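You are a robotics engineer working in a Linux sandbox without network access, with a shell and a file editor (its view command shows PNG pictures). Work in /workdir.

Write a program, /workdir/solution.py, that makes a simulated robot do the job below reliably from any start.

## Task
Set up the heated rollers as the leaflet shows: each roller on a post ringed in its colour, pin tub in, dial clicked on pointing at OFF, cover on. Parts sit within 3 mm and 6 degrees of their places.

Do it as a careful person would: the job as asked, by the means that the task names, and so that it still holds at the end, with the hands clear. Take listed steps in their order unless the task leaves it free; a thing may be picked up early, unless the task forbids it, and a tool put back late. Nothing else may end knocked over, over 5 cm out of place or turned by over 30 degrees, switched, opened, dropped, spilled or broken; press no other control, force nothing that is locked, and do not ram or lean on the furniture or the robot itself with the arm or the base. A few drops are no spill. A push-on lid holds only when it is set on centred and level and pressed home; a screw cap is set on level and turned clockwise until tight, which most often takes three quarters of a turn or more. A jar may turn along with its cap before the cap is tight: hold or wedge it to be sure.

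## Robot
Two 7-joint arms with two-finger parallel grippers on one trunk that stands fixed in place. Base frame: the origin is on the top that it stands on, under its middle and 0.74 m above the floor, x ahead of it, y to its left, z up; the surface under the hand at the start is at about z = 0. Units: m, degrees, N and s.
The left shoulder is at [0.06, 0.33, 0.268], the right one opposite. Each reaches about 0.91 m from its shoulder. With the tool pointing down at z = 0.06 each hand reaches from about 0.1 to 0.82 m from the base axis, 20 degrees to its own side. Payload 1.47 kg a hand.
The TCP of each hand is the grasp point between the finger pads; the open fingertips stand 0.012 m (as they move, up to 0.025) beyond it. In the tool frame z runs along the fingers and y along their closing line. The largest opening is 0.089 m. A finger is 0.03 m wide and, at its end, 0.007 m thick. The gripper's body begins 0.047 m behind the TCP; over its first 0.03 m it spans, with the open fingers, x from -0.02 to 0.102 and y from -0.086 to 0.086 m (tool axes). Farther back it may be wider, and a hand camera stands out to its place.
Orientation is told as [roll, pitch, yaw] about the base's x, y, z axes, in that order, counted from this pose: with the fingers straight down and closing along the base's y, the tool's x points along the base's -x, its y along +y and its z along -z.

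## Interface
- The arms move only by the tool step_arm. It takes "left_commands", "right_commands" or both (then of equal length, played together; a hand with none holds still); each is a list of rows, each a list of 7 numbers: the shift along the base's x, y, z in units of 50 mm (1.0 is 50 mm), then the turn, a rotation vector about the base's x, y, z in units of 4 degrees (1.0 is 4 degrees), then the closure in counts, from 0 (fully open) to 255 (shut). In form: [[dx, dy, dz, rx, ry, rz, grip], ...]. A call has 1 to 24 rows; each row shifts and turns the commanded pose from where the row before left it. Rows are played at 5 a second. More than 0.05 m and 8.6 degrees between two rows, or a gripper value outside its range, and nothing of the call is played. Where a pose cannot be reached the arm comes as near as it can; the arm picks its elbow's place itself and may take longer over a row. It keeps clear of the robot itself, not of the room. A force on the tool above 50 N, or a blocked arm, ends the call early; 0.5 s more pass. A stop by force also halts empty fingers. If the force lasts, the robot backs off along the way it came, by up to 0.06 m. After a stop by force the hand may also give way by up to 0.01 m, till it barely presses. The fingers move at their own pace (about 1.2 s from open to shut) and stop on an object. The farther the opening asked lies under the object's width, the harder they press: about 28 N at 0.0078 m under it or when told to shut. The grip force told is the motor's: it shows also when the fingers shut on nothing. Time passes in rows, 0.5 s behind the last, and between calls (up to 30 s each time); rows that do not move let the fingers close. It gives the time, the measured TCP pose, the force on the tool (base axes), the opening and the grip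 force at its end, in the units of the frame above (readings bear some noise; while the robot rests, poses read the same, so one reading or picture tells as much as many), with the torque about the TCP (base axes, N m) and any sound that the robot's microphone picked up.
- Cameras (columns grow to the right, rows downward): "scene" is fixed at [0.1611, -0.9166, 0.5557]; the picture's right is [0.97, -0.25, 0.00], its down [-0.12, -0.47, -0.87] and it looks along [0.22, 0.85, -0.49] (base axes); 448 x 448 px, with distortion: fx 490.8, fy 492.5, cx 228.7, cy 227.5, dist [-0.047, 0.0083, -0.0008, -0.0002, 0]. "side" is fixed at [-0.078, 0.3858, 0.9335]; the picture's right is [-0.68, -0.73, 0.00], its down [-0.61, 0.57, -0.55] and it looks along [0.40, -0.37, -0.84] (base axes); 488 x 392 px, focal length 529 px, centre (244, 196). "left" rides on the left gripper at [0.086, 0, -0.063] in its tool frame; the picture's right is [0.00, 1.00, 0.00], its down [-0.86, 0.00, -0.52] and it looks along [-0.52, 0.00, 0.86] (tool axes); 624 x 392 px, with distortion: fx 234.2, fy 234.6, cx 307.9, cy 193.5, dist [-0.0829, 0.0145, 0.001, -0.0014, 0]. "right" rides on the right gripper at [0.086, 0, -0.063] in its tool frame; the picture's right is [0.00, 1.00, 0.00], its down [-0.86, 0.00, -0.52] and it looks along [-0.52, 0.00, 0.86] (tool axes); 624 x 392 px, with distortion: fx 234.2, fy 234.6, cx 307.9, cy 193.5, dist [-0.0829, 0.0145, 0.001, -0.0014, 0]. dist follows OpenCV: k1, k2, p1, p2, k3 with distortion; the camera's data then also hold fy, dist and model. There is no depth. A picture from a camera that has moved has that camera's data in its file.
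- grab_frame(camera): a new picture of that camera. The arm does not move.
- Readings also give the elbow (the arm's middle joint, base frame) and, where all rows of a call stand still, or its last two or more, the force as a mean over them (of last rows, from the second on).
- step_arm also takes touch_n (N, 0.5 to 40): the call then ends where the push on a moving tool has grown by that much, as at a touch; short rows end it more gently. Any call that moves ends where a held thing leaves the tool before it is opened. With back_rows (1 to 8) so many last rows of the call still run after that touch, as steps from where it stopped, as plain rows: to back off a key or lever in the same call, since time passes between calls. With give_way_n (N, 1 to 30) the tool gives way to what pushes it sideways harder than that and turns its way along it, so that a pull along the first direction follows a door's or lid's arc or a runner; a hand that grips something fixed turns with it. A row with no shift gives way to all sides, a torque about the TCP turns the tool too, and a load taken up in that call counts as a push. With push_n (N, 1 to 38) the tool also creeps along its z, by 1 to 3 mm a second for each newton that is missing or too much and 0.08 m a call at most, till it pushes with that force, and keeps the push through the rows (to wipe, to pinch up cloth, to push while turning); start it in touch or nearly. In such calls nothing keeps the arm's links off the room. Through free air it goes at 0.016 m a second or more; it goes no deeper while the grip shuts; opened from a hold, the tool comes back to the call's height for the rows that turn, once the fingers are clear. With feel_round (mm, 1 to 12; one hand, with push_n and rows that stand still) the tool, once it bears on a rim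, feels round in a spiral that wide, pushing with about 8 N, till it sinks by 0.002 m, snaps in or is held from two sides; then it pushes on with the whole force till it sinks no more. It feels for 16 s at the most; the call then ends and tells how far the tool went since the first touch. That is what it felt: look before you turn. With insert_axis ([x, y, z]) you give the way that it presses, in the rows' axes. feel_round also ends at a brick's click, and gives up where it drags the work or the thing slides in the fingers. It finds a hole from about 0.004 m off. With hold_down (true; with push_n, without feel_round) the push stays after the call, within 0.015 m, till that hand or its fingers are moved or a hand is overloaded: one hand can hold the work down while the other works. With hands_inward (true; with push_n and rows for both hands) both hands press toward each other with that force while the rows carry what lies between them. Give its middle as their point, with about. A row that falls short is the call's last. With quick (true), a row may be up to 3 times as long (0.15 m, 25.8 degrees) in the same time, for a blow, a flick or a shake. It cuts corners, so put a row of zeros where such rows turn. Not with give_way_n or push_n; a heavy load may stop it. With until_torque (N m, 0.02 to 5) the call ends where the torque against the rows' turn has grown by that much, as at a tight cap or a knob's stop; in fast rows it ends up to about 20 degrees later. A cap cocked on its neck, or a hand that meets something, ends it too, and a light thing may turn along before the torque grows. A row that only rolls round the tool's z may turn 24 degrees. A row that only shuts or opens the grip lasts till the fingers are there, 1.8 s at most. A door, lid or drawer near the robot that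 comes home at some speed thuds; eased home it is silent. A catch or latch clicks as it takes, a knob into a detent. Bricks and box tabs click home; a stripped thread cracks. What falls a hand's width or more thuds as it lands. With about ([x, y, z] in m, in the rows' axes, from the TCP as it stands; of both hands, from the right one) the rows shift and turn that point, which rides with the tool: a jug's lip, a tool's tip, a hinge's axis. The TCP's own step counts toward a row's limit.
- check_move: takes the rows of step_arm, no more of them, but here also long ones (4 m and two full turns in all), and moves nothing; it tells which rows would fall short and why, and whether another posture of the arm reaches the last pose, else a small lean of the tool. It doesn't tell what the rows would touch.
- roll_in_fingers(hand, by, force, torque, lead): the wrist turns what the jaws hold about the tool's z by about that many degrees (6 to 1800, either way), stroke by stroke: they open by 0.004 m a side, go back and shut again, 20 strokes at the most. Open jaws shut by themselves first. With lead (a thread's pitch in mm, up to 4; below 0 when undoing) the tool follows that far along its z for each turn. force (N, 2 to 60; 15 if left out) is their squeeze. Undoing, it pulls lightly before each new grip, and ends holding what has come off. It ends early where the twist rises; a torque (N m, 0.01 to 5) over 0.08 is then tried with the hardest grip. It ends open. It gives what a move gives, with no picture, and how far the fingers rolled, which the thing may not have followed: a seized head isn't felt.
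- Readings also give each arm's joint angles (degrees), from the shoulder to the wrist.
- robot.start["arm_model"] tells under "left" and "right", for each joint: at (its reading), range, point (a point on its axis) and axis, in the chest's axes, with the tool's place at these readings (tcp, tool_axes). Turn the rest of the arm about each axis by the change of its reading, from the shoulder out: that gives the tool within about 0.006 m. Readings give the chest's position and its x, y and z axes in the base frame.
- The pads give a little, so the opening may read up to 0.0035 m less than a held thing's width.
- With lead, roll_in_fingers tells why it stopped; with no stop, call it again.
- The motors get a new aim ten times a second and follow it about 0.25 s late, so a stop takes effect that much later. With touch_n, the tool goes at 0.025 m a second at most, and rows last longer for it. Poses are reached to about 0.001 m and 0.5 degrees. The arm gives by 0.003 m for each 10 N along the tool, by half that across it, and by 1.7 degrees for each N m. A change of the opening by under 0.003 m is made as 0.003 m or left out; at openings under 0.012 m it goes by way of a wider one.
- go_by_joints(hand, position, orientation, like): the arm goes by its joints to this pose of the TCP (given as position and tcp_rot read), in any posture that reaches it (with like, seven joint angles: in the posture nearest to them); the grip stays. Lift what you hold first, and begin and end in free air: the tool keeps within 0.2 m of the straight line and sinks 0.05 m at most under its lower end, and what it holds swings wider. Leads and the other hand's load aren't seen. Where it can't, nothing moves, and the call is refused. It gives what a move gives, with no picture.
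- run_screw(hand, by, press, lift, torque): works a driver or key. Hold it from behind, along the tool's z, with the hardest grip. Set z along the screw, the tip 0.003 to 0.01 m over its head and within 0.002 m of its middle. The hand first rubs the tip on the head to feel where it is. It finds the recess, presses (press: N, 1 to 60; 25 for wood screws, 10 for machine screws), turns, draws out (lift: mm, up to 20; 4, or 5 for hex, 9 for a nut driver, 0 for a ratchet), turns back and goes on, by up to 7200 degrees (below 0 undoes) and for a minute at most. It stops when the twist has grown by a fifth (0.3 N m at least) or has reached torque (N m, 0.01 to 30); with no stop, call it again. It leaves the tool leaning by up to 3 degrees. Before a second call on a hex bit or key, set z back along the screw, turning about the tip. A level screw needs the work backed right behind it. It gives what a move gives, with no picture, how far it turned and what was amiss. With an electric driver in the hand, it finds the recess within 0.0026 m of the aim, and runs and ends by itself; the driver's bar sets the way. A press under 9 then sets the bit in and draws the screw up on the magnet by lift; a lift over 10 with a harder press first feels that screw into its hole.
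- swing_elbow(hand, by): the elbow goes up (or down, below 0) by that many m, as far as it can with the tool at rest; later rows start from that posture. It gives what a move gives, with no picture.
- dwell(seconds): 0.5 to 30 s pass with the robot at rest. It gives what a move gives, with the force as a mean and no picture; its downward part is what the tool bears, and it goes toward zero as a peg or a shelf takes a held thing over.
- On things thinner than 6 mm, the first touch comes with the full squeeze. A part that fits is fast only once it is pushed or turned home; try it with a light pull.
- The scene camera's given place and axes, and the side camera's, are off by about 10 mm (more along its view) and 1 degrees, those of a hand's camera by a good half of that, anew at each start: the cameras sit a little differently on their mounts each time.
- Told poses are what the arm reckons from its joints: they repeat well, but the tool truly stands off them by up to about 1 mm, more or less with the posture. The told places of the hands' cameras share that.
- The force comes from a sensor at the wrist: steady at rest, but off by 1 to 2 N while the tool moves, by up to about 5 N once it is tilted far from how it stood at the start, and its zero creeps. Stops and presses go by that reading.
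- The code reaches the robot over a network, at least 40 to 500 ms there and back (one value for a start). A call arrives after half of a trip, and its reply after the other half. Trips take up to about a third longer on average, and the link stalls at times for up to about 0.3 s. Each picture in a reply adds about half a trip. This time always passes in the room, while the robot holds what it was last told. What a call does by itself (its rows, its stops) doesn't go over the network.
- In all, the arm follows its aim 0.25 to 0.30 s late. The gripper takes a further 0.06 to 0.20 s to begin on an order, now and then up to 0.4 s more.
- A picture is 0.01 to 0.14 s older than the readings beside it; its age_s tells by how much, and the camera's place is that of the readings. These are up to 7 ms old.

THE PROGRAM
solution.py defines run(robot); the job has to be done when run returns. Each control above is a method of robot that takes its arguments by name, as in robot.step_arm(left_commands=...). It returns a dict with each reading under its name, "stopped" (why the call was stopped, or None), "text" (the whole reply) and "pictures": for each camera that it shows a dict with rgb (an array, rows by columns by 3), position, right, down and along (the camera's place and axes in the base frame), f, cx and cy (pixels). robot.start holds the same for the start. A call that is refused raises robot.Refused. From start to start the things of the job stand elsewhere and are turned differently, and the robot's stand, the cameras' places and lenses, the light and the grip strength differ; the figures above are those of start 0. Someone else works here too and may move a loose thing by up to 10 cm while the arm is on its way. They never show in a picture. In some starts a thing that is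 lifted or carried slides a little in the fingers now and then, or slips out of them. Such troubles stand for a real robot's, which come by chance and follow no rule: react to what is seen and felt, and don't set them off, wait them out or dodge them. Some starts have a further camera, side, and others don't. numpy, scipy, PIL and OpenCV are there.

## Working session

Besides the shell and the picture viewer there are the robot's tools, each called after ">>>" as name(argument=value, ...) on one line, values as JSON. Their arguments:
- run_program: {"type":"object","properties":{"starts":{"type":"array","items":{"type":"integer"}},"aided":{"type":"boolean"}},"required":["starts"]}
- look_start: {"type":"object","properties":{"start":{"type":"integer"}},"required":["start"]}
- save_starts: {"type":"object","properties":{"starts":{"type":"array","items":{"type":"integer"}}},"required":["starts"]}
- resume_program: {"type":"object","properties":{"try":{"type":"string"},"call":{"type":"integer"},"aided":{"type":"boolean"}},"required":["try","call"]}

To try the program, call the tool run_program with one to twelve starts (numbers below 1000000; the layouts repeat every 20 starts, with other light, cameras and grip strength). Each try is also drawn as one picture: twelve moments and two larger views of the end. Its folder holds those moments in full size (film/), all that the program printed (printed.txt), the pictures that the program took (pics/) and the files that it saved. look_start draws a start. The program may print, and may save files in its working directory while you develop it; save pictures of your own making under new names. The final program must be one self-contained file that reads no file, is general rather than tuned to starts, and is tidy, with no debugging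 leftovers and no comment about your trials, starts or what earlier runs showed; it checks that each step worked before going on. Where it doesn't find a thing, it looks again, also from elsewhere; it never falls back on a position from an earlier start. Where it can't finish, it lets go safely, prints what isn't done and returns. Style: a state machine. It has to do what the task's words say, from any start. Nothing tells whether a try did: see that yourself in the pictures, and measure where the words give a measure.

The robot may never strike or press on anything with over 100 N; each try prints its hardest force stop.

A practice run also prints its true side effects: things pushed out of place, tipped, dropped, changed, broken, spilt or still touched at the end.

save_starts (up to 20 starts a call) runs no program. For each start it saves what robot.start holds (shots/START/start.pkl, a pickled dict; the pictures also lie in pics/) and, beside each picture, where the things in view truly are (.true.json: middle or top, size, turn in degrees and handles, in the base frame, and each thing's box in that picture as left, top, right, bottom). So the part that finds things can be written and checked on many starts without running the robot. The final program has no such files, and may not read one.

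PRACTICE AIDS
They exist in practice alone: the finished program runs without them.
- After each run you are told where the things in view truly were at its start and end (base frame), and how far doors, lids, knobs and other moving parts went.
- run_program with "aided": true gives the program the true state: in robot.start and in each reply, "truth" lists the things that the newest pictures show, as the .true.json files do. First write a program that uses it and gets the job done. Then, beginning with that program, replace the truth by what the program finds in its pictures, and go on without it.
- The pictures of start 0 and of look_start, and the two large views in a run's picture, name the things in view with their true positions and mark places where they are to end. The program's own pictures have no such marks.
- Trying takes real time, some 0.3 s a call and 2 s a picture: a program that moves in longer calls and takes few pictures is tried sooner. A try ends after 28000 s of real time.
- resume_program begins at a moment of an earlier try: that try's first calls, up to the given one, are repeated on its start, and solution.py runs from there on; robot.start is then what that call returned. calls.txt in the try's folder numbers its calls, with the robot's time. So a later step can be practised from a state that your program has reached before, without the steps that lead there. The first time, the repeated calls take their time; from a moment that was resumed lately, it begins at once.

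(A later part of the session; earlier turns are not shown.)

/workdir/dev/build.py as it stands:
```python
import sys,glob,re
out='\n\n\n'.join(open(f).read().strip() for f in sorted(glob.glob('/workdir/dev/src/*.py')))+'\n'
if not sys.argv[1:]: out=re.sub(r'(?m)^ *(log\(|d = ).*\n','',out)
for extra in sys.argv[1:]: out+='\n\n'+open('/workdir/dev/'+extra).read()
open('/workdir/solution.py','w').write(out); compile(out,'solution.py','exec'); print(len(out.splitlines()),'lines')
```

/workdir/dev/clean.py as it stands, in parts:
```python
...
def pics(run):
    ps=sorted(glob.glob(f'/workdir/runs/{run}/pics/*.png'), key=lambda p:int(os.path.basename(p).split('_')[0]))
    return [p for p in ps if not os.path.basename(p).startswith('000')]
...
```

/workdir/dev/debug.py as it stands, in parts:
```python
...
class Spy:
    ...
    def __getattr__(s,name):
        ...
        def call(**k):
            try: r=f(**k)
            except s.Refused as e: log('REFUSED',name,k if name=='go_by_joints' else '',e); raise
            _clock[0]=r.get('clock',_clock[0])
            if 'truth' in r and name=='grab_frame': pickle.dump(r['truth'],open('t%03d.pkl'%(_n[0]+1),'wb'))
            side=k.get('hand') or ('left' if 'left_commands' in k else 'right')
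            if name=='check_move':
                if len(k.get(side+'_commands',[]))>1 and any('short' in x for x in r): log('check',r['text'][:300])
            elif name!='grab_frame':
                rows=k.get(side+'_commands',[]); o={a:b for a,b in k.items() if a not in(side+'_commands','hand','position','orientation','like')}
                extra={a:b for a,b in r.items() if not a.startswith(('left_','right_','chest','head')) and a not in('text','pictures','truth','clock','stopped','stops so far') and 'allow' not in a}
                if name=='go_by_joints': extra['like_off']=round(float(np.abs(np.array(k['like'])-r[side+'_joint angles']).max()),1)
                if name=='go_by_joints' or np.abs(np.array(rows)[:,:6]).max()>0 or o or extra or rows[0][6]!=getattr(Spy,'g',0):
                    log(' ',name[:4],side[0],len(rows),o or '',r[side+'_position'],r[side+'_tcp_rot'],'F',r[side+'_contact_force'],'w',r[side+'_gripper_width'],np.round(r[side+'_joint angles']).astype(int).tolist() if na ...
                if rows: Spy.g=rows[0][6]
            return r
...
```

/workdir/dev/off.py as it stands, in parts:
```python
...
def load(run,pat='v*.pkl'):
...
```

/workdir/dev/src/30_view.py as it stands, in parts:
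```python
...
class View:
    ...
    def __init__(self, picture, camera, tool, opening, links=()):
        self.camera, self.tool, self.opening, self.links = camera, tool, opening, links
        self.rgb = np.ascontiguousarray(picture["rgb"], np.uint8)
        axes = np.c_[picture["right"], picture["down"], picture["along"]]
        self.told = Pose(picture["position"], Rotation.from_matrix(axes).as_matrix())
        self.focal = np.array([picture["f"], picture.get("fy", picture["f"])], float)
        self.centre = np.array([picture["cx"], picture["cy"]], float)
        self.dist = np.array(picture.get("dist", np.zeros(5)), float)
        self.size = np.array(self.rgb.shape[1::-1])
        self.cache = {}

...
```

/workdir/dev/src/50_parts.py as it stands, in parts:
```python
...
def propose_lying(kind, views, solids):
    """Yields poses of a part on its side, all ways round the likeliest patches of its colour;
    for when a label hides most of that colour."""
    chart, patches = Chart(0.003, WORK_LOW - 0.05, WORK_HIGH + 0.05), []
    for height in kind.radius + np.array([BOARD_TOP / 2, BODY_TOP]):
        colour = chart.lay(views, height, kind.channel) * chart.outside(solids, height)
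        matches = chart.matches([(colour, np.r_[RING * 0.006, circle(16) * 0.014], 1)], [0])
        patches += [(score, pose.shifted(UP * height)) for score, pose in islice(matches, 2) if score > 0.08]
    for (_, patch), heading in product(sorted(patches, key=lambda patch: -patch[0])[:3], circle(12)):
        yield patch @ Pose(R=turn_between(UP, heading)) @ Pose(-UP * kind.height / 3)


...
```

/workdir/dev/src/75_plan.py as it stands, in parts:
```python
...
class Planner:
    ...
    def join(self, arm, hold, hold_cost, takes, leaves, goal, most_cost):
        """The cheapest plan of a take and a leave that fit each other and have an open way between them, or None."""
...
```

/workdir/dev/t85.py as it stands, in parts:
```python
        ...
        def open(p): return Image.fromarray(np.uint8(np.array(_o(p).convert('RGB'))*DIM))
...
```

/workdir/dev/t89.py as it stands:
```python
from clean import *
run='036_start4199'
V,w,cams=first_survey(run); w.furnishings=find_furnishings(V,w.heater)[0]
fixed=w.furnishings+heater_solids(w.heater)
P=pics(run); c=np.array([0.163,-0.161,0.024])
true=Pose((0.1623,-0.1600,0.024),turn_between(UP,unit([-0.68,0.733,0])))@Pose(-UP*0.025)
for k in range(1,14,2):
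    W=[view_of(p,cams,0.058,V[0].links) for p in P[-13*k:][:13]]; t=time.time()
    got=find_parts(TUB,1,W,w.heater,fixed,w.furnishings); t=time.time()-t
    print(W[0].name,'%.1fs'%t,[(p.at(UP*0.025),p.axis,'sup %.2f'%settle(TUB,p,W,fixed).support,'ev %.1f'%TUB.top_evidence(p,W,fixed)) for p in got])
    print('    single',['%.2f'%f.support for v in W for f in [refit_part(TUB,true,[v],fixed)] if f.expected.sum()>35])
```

```bash
cd /workdir/dev; sed -i 's|@ Pose(-UP \* kind.height / 3)|@ Pose(-UP * kind.height / 8)|' src/50_parts.py; python t89.py | grep -v single | cut -c1-150; cat > t91.py <<'E'
from clean import *
def sheet(run,lo,hi,out):
    calls=[l.split() for l in open(f'/workdir/runs/{run}/calls.txt')]; G=[i for i,c in enumerate(calls) if c[-1]=='grab_frame']; P=pics(run); assert len(G)==len(P)
    ims=[]
    for j,(i,p) in enumerate(zip(G,P)):
        z=json.load(open(p[:-4]+'.json'))['position'][2]
        if lo<=i<=hi and z<0.3:
            im=cv2.imread(p); cv2.putText(im,f'{i+1} {calls[i][1]}s {os.path.basename(p)} z{z:.2f}',(3,16),0,0.6,(0,255,0),2); ims.append(cv2.resize(im,(468,294)))
            print(i+1,calls[i][1],os.path.basename(p),''.join(c[-1][0] for c in calls[i+1:(G+[len(calls)])[j+1]]))
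    ims=ims[-12:]
    while len(ims)%4: ims.append(np.zeros_like(ims[0]))
    cv2.imwrite(out,np.vstack([np.hstack(ims[i:i+4]) for i in range(0,len(ims),4)]))
sheet('036_start4044',400,583,'/workdir/view/s4044.png'); sheet('036_start4233',400,600,'/workdir/view/s4233.png')
E
python t91.py
```

```text
1000_left.png 13.8s [(array([ 0.1627, -0.1587,  0.024 ]), array([-0.6755,  0.7373,  0.0002]), 'sup 0.59', 'ev 1.9')]
914_left.png 14.8s [(array([ 0.1622, -0.1595,  0.0239]), array([-0.6749,  0.7379, -0.0001]), 'sup 0.64', 'ev 2.1')]
828_left.png 39.5s []
741_left.png 15.7s [(array([ 0.1624, -0.1595,  0.0239]), array([-0.6855,  0.7281, -0.0001]), 'sup 0.68', 'ev 2.3')]
655_left.png 41.4s [(array([ 0.1616, -0.1601,  0.024 ]), array([-0.6748,  0.738 ,  0.    ]), 'sup 0.60', 'ev 1.2')]
568_left.png 43.3s [(array([ 0.162 , -0.1596,  0.0239]), array([-0.6803,  0.733 , -0.0001]), 'sup 0.57', 'ev 0.7')]
480_left.png 14.5s [(array([ 0.1623, -0.1599,  0.024 ]), array([-0.679 ,  0.7341,  0.0001]), 'sup 0.66', 'ev 2.1')]
412 663.2 455_right.png sssssgcss
422 677.2 465_right.png ss
425 680.3 468_right.png ssssssss
434 691.6 478_right.png sgcss
440 698.9 484_right.png sssssssggs
495 793.6 541_right.png sssssgcss
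505 809.3 552_right.png ss
508 812.3 555_right.png sssssss
516 822.5 563_right.png sssssssss
526 837.9 573_right.png gs
547 871.2 595_right.png sssssgcss
560 887.8 608_right.png ssssss
567 896.3 616_right.png gs
402 674.7 450_right.png sssssgcss
412 690.3 461_right.png ss
415 693.8 464_right.png sssssss
423 705.4 472_right.png gsggcss
431 724.8 481_right.png sssssggsgcss
444 749.2 495_right.png sssssgs
496 845.4 549_right.png sssssgcss
506 860.0 560_right.png ss
509 863.3 563_right.png sssssss
517 874.2 571_right.png ssssssss
526 887.0 580_right.png sssssssss
536 903.6 591_right.png gs
557 937.4 612_right.png sssssgcss
570 955.9 626_right.png sssssss
578 966.8 634_right.png gs
```

View /workdir/view/s4044.png

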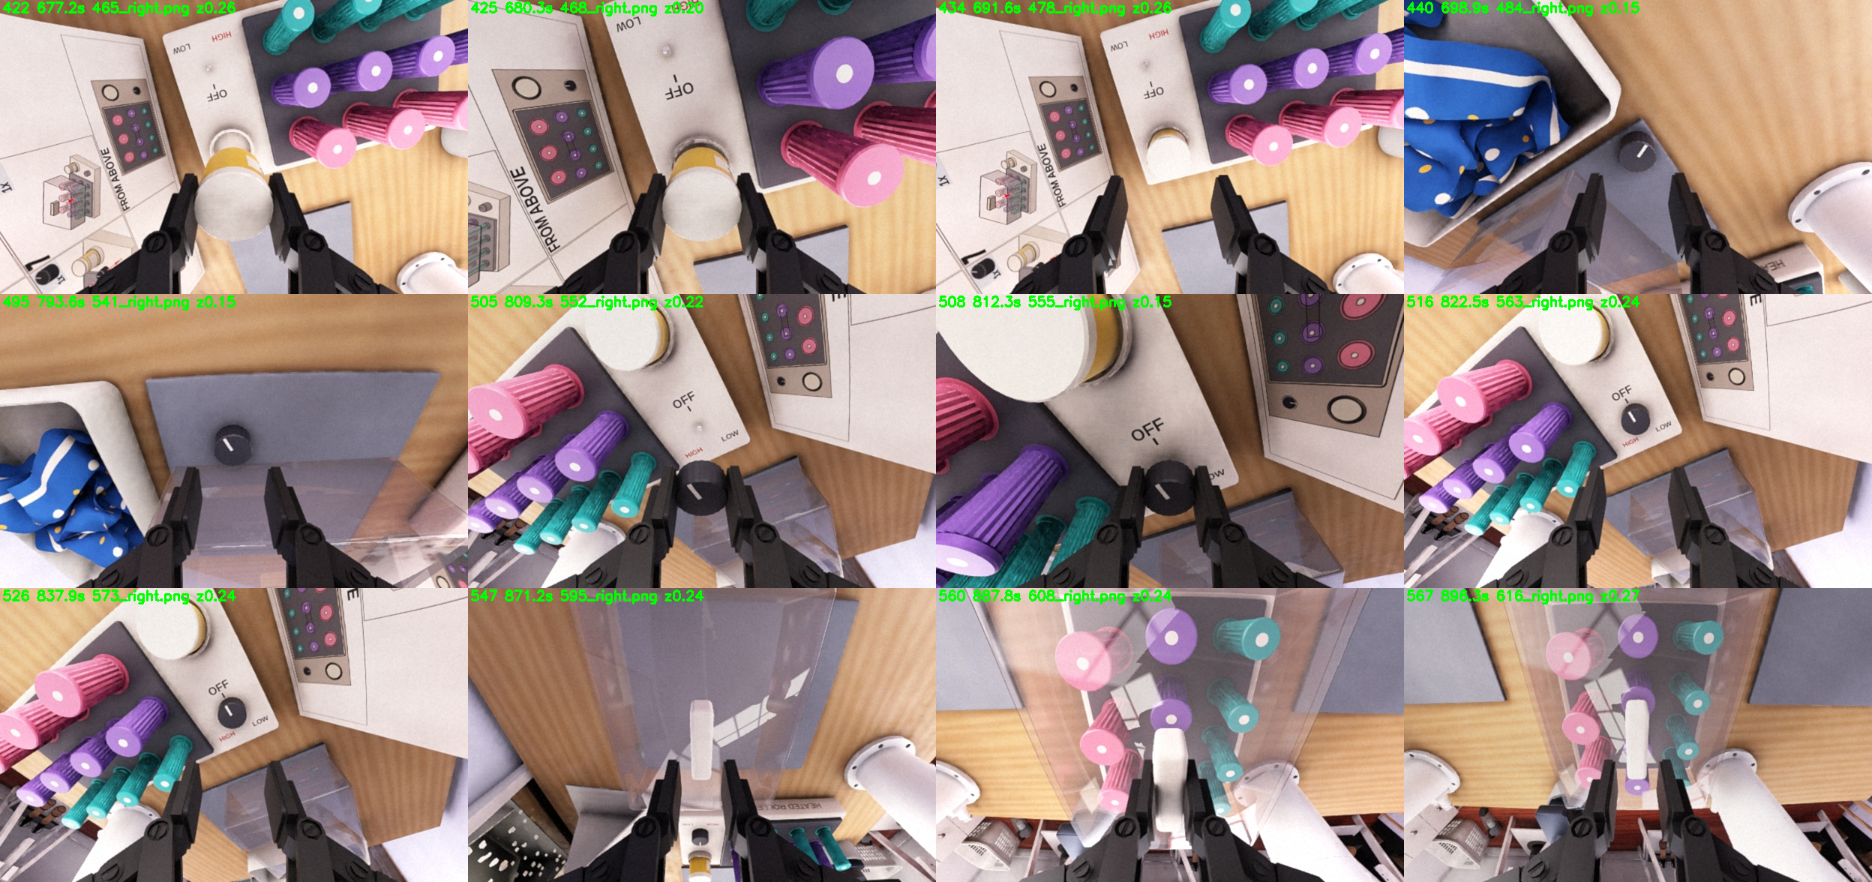

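View /workdir/view/s4233.png

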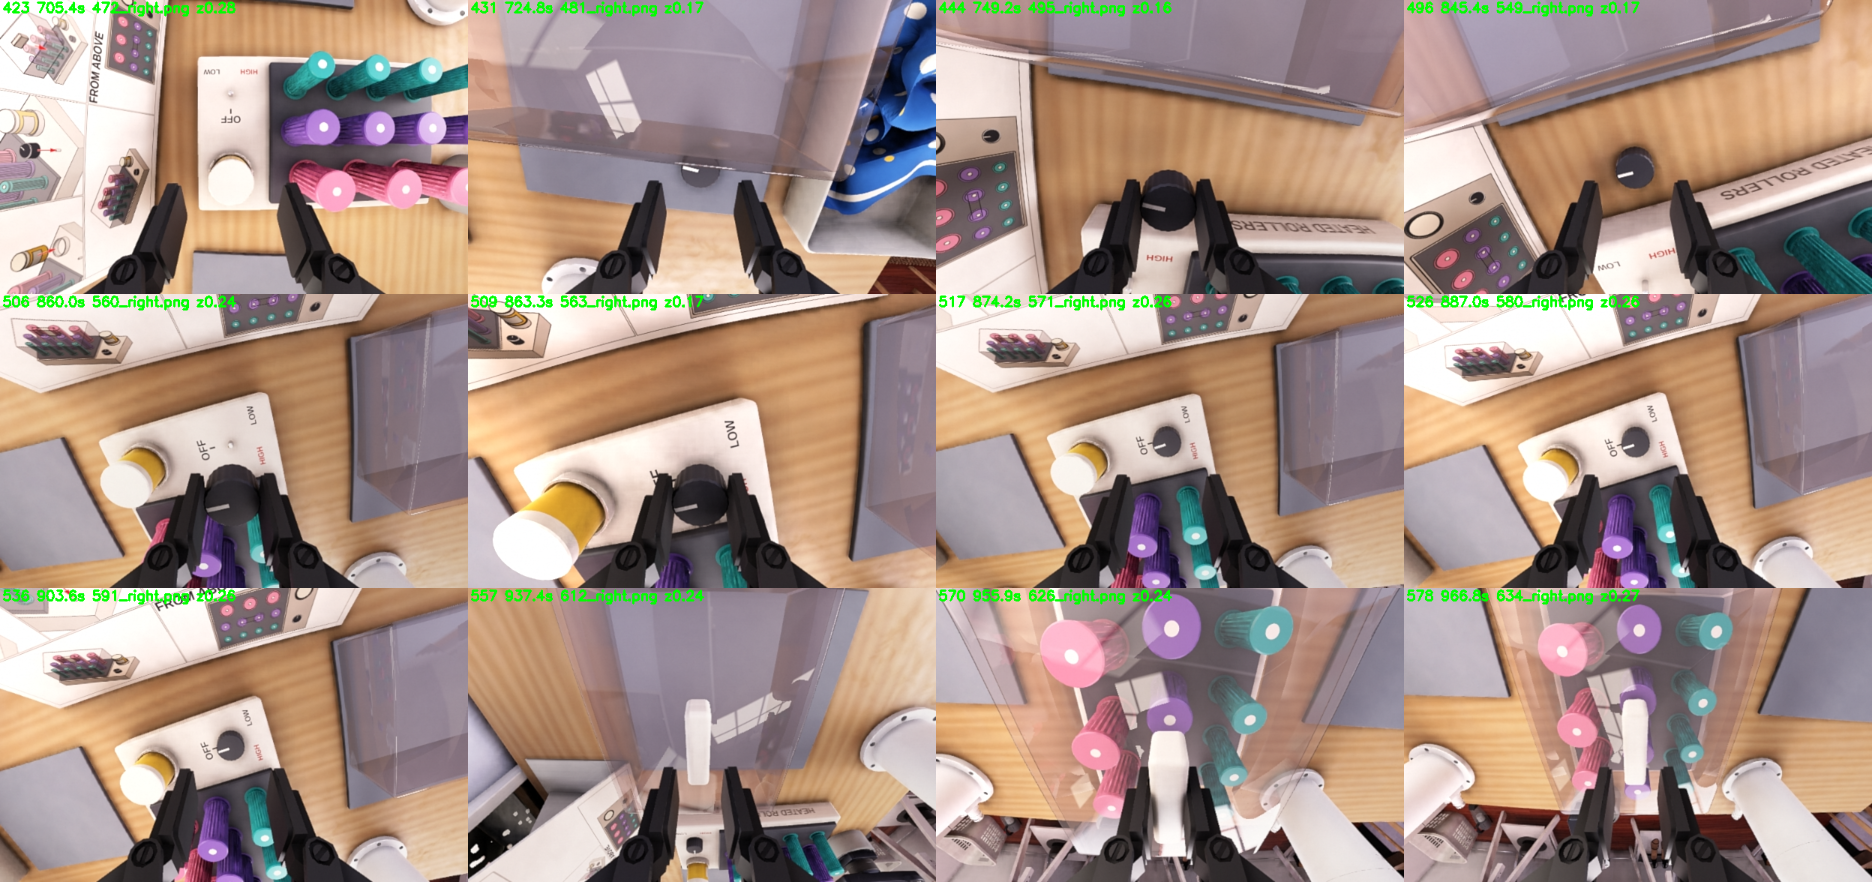

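```bash
cd /workdir/dev; cat debug_resume.py; python - <<'E'
from clean import *
run='036_start4199'
calls=[l.split() for l in open(f'/workdir/runs/{run}/calls.txt')]; G=[i for i,c in enumerate(calls) if c[-1]=='grab_frame']; P=pics(run)
for i,p in zip(G,P):
    if 380<i<480: print(i+1,calls[i][1],os.path.basename(p),json.load(open(p[:-4]+'.json'))['position'])
E
sed -n 405,445p ../runs/036_start4199/calls.txt | tr '\n' ';'
```

```text
_cal=calibrate; _posts=post_solids
def calibrate(camera,views,pose):
    global post_solids
    post_solids=lambda p,*a: [s for k in ROLLERS for seat in k.seats for s in k.solids(p@seat)]
    try: fit=_cal(camera,views,pose)
    finally: post_solids=_posts
    log('CAL',fit.support,fit.pose.p); fit.support=max(fit.support,0.71) if fit.support>0.5 else fit.support
    return fit
388 662.9 430_left.png [0.4481, -0.0708, 0.2395]
391 666.8 433_left.png [0.2364, 0.1713, 0.2046]
397 674.8 439_left.png [0.6255, 0.3355, 0.1197]
408 693.8 450_left.png [0.455, 0.1307, 0.2921]
411 696.8 454_left.png [0.4545, 0.1307, 0.2752]
419 710.5 462_left.png [0.4556, 0.1318, 0.2926]
426 722.2 469_left.png [0.1354, -0.1691, 0.1718]
436 738.8 480_left.png [0.3726, 0.1106, 0.4606]
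439 744.3 483_left.png [0.3152, 0.0283, 0.3303]
442 747.9 486_left.png [0.3862, -0.0403, 0.3305]
445 752.3 489_left.png [0.4552, 0.0304, 0.3308]
448 757.2 492_left.png [0.3848, 0.1001, 0.3306]
451 761.6 495_left.png [0.4963, 0.1899, 0.4003]
454 765.0 498_left.png [0.3656, 0.4748, 0.4007]
457 768.5 501_left.png [0.1636, 0.2919, 0.4009]
460 773.8 505_left.png [0.2934, 0.0063, 0.4004]
464 780.5 509_right.png [0.495, -0.1886, 0.4006]
467 783.7 512_right.png [0.3652, -0.4744, 0.4006]
470 788.0 515_right.png [0.1627, -0.291, 0.4005]
473 793.2 518_right.png [0.2933, -0.0053, 0.4005]
478 827.4 524_right.png [0.3851, -0.0092, 0.4602]
405 691.3 s check_move;406 692.5 s step_arm;407 693.5 s step_arm;408 693.8 s grab_frame;409 695.6 s step_arm;410 696.6 s step_arm;411 696.8 s grab_frame;412 698.2 s step_arm;413 701.0 s step_arm;414 704.8 s step_arm;415 706.2 s step_arm;416 708.0 s step_arm;417 709.2 s step_arm;418 710.2 s step_arm;419 710.5 s grab_frame;420 713.9 s step_arm;421 715.1 s go_by_joints;422 718.3 s go_by_joints;423 718.6 s check_move;424 720.9 s step_arm;425 721.9 s step_arm;426 722.2 s grab_frame;427 723.4 s step_arm;428 726.8 s step_arm;429 728.9 s step_arm;430 730.7 s step_arm;431 732.3 s step_arm;432 733.7 s step_arm;433 735.5 s step_arm;434 737.5 s go_by_joints;435 738.5 s step_arm;436 738.8 s grab_frame;437 743.0 s go_by_joints;438 744.0 s step_arm;439 744.3 s grab_frame;440 746.7 s go_by_joints;441 747.6 s step_arm;442 747.9 s grab_frame;443 751.0 s go_by_joints;444 752.0 s step_arm;445 752.3 s grab_frame;
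```

```bash
cd /workdir/dev; python build.py debug.py debug_resume.py
```

```text
2497 lines
```

>>> resume_program(try="036_start4199", call=435)

```text
start 4199: the program ran to its end; ended at 1094 s after 201 calls; force stops 0; side effects: none; picture: runs/037_start4199/film.png
truly, at the start (base frame, m): roller heater middle [0.386, 0.026, 0.051], turned 92.0 degrees; pink hair roller middle [0.422, 0.45, 0.042], turned -90.0 degrees; pink hair roller middle [0.331, 0.311, 0.042], turned 53.0 degrees; pink hair roller middle [0.287, 0.456, 0.042], turned 1.0 degrees; purple hair roller middle [0.402, 0.339, 0.042], turned -19.0 degrees; purple hair roller middle [0.448, 0.263, 0.042], turned 112.0 degrees; purple hair roller middle [0.258, 0.384, 0.042], turned -90.0 degrees; purple hair roller middle [0.243, 0.27, 0.042], turned 47.0 degrees; teal hair roller middle [0.497, 0.319, 0.012], turned -84.0 degrees; teal hair roller middle [0.34, 0.45, 0.042], turned -90.0 degrees; teal hair roller middle [0.316, 0.24, 0.042], turned -170.0 degrees; teal hair roller middle [0.324, 0.407, 0.042], turned -30.0 degrees; pin tub middle [0.223, -0.178, 0.033], turned 149.0 degrees; roller cover middle [0.399, -0.301, 0.065], turned -90.0 degrees; heat dial middle [0.247, -0.343, 0.017], turned -43.0 degrees; pink t-shirt middle [0.388, 0.631, 0.048], its own corners (two of the hem, then the upper outer ends) [[0.38, 0.725, 0.008], [0.407, 0.621, 0.006], [0.259, 0.711, 0.016], [0.448, 0.7, 0.005]], the middle of its top edge [0.356, 0.52, 0.008], 12% lying open
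truly, at the end (base frame, m): roller heater middle [0.386, 0.026, 0.051], turned 92.0 degrees; pink hair roller middle [0.329, 0.052, 0.084], turned -91.0 degrees; pink hair roller middle [0.335, -0.089, 0.084], turned -11.0 degrees; pink hair roller middle [0.332, -0.019, 0.084], turned -8.0 degrees; purple hair roller middle [0.389, 0.012, 0.084], turned -62.0 degrees; purple hair roller middle [0.386, 0.068, 0.084], turned 55.0 degrees; purple hair roller middle [0.393, -0.1, 0.084], turned 150.0 degrees; purple hair roller middle [0.391, -0.044, 0.084], turned 8.0 degrees; teal hair roller middle [0.442, 0.07, 0.084], turned 167.0 degrees; teal hair roller middle [0.445, 0.015, 0.084], turned 160.0 degrees; teal hair roller middle [0.45, -0.098, 0.084], turned 144.0 degrees; teal hair roller middle [0.447, -0.041, 0.084], turned -144.0 degrees; pin tub middle [0.33, 0.147, 0.067], turned -174.0 degrees; roller cover middle [0.388, -0.017, 0.099], turned -88.0 degrees; heat dial middle [0.431, 0.152, 0.051], turned 93.0 degrees; pink t-shirt middle [0.388, 0.631, 0.048], its own corners (two of the hem, then the upper outer ends) [[0.38, 0.725, 0.008], [0.407, 0.621, 0.006], [0.259, 0.711, 0.016], [0.448, 0.7, 0.005]], the middle of its top edge [0.356, 0.52, 0.008], 12% lying open
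The heated rollers are set up.
```

```bash
cd /workdir; d=$(ls -d runs/037*); echo $d; grep -v -E "^\[[0-9]+\]   (go_b|step)|LOOK" $d/log.txt | cut -c1-260 | head -90
```

```text
runs/037_start4199
[0] STATE clear_table_top s001
[0] STATE survey s002
[766] CAL 0.9773798303487277 [0.3849 0.0266 0.    ]
[766] heater [0.3849 0.0266 0.    ] [-0.0446  0.999 ] 0.9773798303487277 [-0.0033 -0.0015  0.0047  0.0012  0.0013  0.003 ]
[787] CAL 0.9625766871165644 [0.3849 0.0263 0.    ]
[811] CAL 0.9753554502369668 [ 0.386   0.0283 -0.0001]
[811] heater [ 0.386   0.0283 -0.0001] [-0.041   0.9992] 0.9753554502369668 [-0.0003 -0.002  -0.0059  0.0039  0.0085 -0.0042]
[830] CAL 0.9583592293349906 [ 0.3859  0.0285 -0.0001]
[830] seated? pink roller sup 0.76 [38 37 33 35 28 34 35 35 35 36 35 37 36 10  5  5  9 10] True [-0.9107 -2.3349  0.86  ] [  0.0176  -0.0102 -65.2455]
[830] seated? pink roller sup 0.73 [41 36 36 35 36 33 34 35 35 36 36 36 35 35 34 34 35 35] True [-0.6176 -1.8808  0.1318] [  0.0138  -0.0126 -90.0776]
[830] seated? pink roller sup 0.78 [36 36 45 36 36  6 10 31 29 36 43 36 36 35 35 34 35 35] True [-0.1925 -0.6464  0.003 ] [ 0.0065  0.0036 52.4119]
[830] seated? purple roller sup 0.76 [36 35 35 35 35 34 34 35 37 35 28 36 36 27  4  0 32  0] True [-1.0305 -1.4956  0.4969] [  0.011   -0.0031 -36.2684]
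[830] seated? purple roller sup 0.70 [36 37 35 35 37 25 32 35 35 35 35 37 36 35 28  6 35 14] True [-0.5991 -1.8157  0.1684] [  0.021   -0.0078 -45.7758]
[830] seated? purple roller sup 0.77 [36 36 36 36 36 22  9 35 35 36 36 36 36 35 25 35 35 35] True [-0.3757 -1.1326  0.1416] [0.0081 0.0004 1.2306]
[830] seated? purple roller sup 0.83 [35 35 37 37 36  3  1 35  0 36 37 36 35 36 34 35 35 36] True [-0.1742 -1.3721 -0.247 ] [ 0.0247  0.0004 -3.1528]
[830] seated? teal roller sup 0.80 [34 35 35 29 35  0 34 35 38 34  4 27 36 34  0  0 35  0] True [-0.5246 -2.222   0.3446] [  0.0196  -0.0102 -59.9951]
[830] seated? teal roller sup 0.75 [34 35 35 35 39  0 35 35 35 34 35 35 36 35  0  2 34  0] True [-0.0758 -1.2353 -0.0723] [  0.0263  -0.0091 -43.2628]
[830] seated? teal roller sup 0.84 [34 35 35 36 37  0  5 34  2 35 35 35 36 36  0 16 34 35] True [-0.3924 -0.8577  0.2082] [  0.01    -0.0089 -88.7349]
[830] seated? teal roller sup 0.85 [35 35 35 34 35  0  0 34  0 35 35 35 35 36  0 34 34 36] True [-0.6716 -1.0902 -0.0775] [ 0.02    0.004  17.3577]
[830] seated? pin tub sup 0.05 [13 12 11 12 11  0  0  0  0 12 11 12 13 11 13 13 13 12] False [ 1.9831 -2.9418  3.5654] [  0.0118  -0.0075 110.4077]
[830] FOUND [('pin ', [0.179, -0.178, 0.024], 90, np.True_), ('dial', [0.247, -0.343, 0.008], 0, np.True_), ('cove', [0.399, -0.301, 0.008], 0, True)]
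[830] STATE choose s003
[830] STATE choose_harder s004
[864] PLAN pin tub [ 0.1786 -0.1783  0.024 ] tilt 90 left phi 60 cost 4.6 seat  [  78.   -9.    5.  140.  -34.   29. -117.]
[864] STATE approach s005
[880] refit sup 0.56 [61] [1.9752 0.9906 0.0466] [-0.0086 -0.0079 -0.0939] ev 1.5
[880] STATE grasp s006
[887] STATE carry s007
[895] STATE align s008
[897] hold [24] [34] [ 1.4 -1.5  0.1] [ 0.1 -0.  -0. ]
[897] heater sup 0.95 [143] [-0.5025  0.6033  0.2919] [-0.0119 -0.002  -0.0156]
[901] hold [20] [34] [ 0.9 -0.3 -0.4] [ 0. -0. -0.]
[901] heater sup 0.95 [133] [-0.1639  0.071   0.5618] [-0.0207 -0.004   0.0219]
[903] STATE insert s009
[907] height 0.0015602459796146273
[907] STATE release s010
[913] seated? pin tub sup 0.00 [0] False [0. 0. 0.] [0. 0. 0.]
[913] STATE inspect s011
[933] heater [0.3858 0.0282 0.    ] [-0.0439  0.999 ] 0.971028971028971 [-0.001  -0.0019 -0.0065  0.0041  0.0108 -0.0069]
[933] seated? pink roller sup 0.94 [35 35 37 35 11] True [ 0.1481 -0.1941  0.9609] [ 0.0053 -0.0001 -7.6518]
[933] seated? pink roller sup 0.82 [36 36 39 35 36] True [ 0.2483 -0.4833  1.1344] [  0.001    0.0017 114.1948]
[933] seated? pink roller sup 0.93 [37 36 36 30 23] True [0.4403 0.0469 0.9838] [  0.0024   0.0156 157.8198]
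[933] seated? purple roller sup 0.99 [31 35 36 35 20] True [-0.2073  0.7665  1.239 ] [   0.0011   -0.0034 -147.9889]
[933] seated? purple roller sup 0.91 [28 24 39 35  8] True [-0.0494 -0.1873  1.5006] [  0.0042  -0.0027 -71.4179]
[933] seated? purple roller sup 0.92 [36 35 37 36 35] True [ 0.1351 -0.1257  1.4547] [  0.0081  -0.007  -86.7905]
[933] seated? purple roller sup 0.95 [38 36 32 35 37] True [ 0.1504 -0.5753  0.8801] [ 0.0124  0.0036 27.7467]
[933] seated? teal roller sup 1.00 [ 3 24 35 35 35] True [-0.0482  0.1184  1.2708] [  0.0038  -0.0022 -66.0493]
[933] seated? teal roller sup 0.88 [ 5  5 35 36 35] True [-0.061   0.3139  1.9775] [  0.0092  -0.0054 -66.0192]
[933] seated? teal roller sup 0.90 [35 35 35 41 35] True [-0.119   0.1715  1.3558] [  0.0089  -0.005  -63.8801]
[933] seated? teal roller sup 0.96 [35 21 34 35 37] True [-0.5153 -0.3446  0.9185] [0.016  0.0008 0.4324]
[933] seated? pin tub sup 0.85 [10 12 13 13 12] True [ 0.4509  0.5243 -0.4092] [  -0.0017   -0.0001 -177.4598]
[933] STATE choose s012
[933] PLAN dial [ 0.2465 -0.3426  0.0079] tilt 0 right phi 15 cost 3.2 seat  [-27. -41.  22. 155.  11.  79. 162.]
[933] STATE approach s013
[947] refit sup 0.91 [34] [-1.0119 -0.4044  0.0746] [ 0.0024 -0.0001 -0.    ] ev 1.4
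[947] mark [-0.      0.     -0.9723]
[947] STATE grasp s014
[953] STATE carry s015
[960] STATE align s016
[963] hold [20] [23] [-2.7  1.5 -0.1] [ 0.2  0.2 -4. ]
[963] heater sup 0.98 [138] [-0.8939 -1.5175  0.5857] [-0.0006 -0.0213 -0.0726]
[967] hold [20] [21] [-0.2 -0.3 -0.2] [0.1 0.1 0.1]
[967] heater sup 0.99 [89] [-0.3752 -0.0477  0.8261] [ 0.0009 -0.0211 -0.0875]
[968] STATE insert s017
[971] height 0.009099446817546125
[980] height 0.0017994468175461242
[980] STATE point_dial s018
[986] point 1.0 [ 0.1155 -0.2568  1.698 ] [ 0.3393 -0.2465  0.5997]
[987] STATE click s019
[997] STATE release s020
[1002] seated? dial sup 1.00 [34] True [ 0.1307  0.3638 -0.0616] [ 0.0006 -0.0017  0.5861]
[1002] STATE choose s021
[1002] STATE inspect s022
[1027] heater [0.3851 0.0263 0.0001] [-0.0436  0.999 ] 0.9908906882591093 [-0.0039 -0.0014  0.0042  0.0015  0.0035  0.0042]
[1027] seated? pink roller sup 0.98 [36 36 35 35 36] True [ 0.0403 -0.1952  1.3342] [  0.0077  -0.007  -89.2425]
[1027] seated? pink roller sup 0.84 [41 34 36 24 32] True [ 0.0246 -0.2861  1.287 ] [  0.0017  -0.0008 -54.3221]
[1027] seated? pink roller sup 0.92 [37 37 38 27 29] True [0.3934 0.1404 0.7013] [  0.0036   0.0144 147.0551]
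[1027] seated? purple roller sup 0.98 [35 35 28  0 36] True [-0.4167  0.8463  1.7192] [  0.0089  -0.0072 -83.2994]
[1027] seated? purple roller sup 0.92 [36 35 11 21 40] True [-0.1125 -0.1422  1.4797] [  0.0129  -0.0069 -61.3299]
[1027] seated? purple roller sup 0.93 [38 36 35 36 36] True [-0.0572 -0.0385  1.3516] [  0.001    0.0016 111.0785]
[1027] seated? purple roller sup 0.97 [36 32 38 36 24] True [ 0.2158 -0.2912  0.5346] [ 0.0132  0.0062 45.5518]
[1027] seated? teal roller sup 0.99 [35 34  0 34 36] True [ 0.1038 -0.3678  0.8769] [  0.0035  -0.0018 -60.1213]
[1027] seated? teal roller sup 0.89 [35 10 31 28 38] True [0.1366 0.2958 1.0388] [  0.0124  -0.0024 -27.0235]
[1027] seated? teal roller sup 0.99 [35 35 35 37 35] True [-0.0252  0.2713  1.0289] [  0.0068  -0.0018 -34.8888]
[1027] seated? teal roller sup 0.85 [35 16 16 43 35] True [-0.4089 -0.1003  0.5379] [ 0.0067  0.0028 39.8572]
[1027] seated? pin tub sup 0.86 [13 13 11 12 10] True [ 0.3762  1.0945 -1.4663] [  -0.003    -0.0009 -152.145 ]
[1027] seated? dial sup 1.00 [34 34 34 34 28] True [-0.1064  0.1195  0.329 ] [ 0.0014 -0.0016  0.5105]
[1027] STATE choose s023
[1027] PLAN cover [ 0.3987 -0.3013  0.008 ] tilt 0 right phi 0 cost 0.1 seat  [  5. -27.   0. 135.   0.  71.  95.]
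[1027] STATE approach s024
```

```bash
cd /workdir/dev; python build.py; diff final_036.py ../solution.py; awk 'length>120' ../solution.py | wc -l; grep -n -i -E "open\(|imwrite|\.save|pickle|truth|debug|log\(" ../solution.py; grep END ../runs/037_start4199/log.txt | cut -c1-400; cp ../solution.py final_038.py; cp -r src src_bak14; ls ../runs | tail -3
```

```text
2360 lines
1183a1184,1195
> def propose_lying(kind, views, solids):
>     """Yields poses of a part on its side, all ways round the likeliest patches of its colour;
>     for when a label hides most of that colour."""
>     chart, patches = Chart(0.003, WORK_LOW - 0.05, WORK_HIGH + 0.05), []
>     for height in kind.radius + np.array([BOARD_TOP / 2, BODY_TOP]):
>         colour = chart.lay(views, height, kind.channel) * chart.outside(solids, height)
>         matches = chart.matches([(colour, np.r_[RING * 0.006, circle(16) * 0.014], 1)], [0])
>         patches += [(score, pose.shifted(UP * height)) for score, pose in islice(matches, 2) if score > 0.08]
>     for (_, patch), heading in product(sorted(patches, key=lambda patch: -patch[0])[:3], circle(12)):
>         yield patch @ Pose(R=turn_between(UP, heading)) @ Pose(-UP * kind.height / 8)
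> 
> 
1189a1202,1203
>     if kind is TUB:
>         proposals = chain(proposals, propose_lying(kind, views, solids))
0
338:            return -0.5 * np.log((value + 0.06) / 1.2)
036_start4207
036_start4233
037_start4199
```

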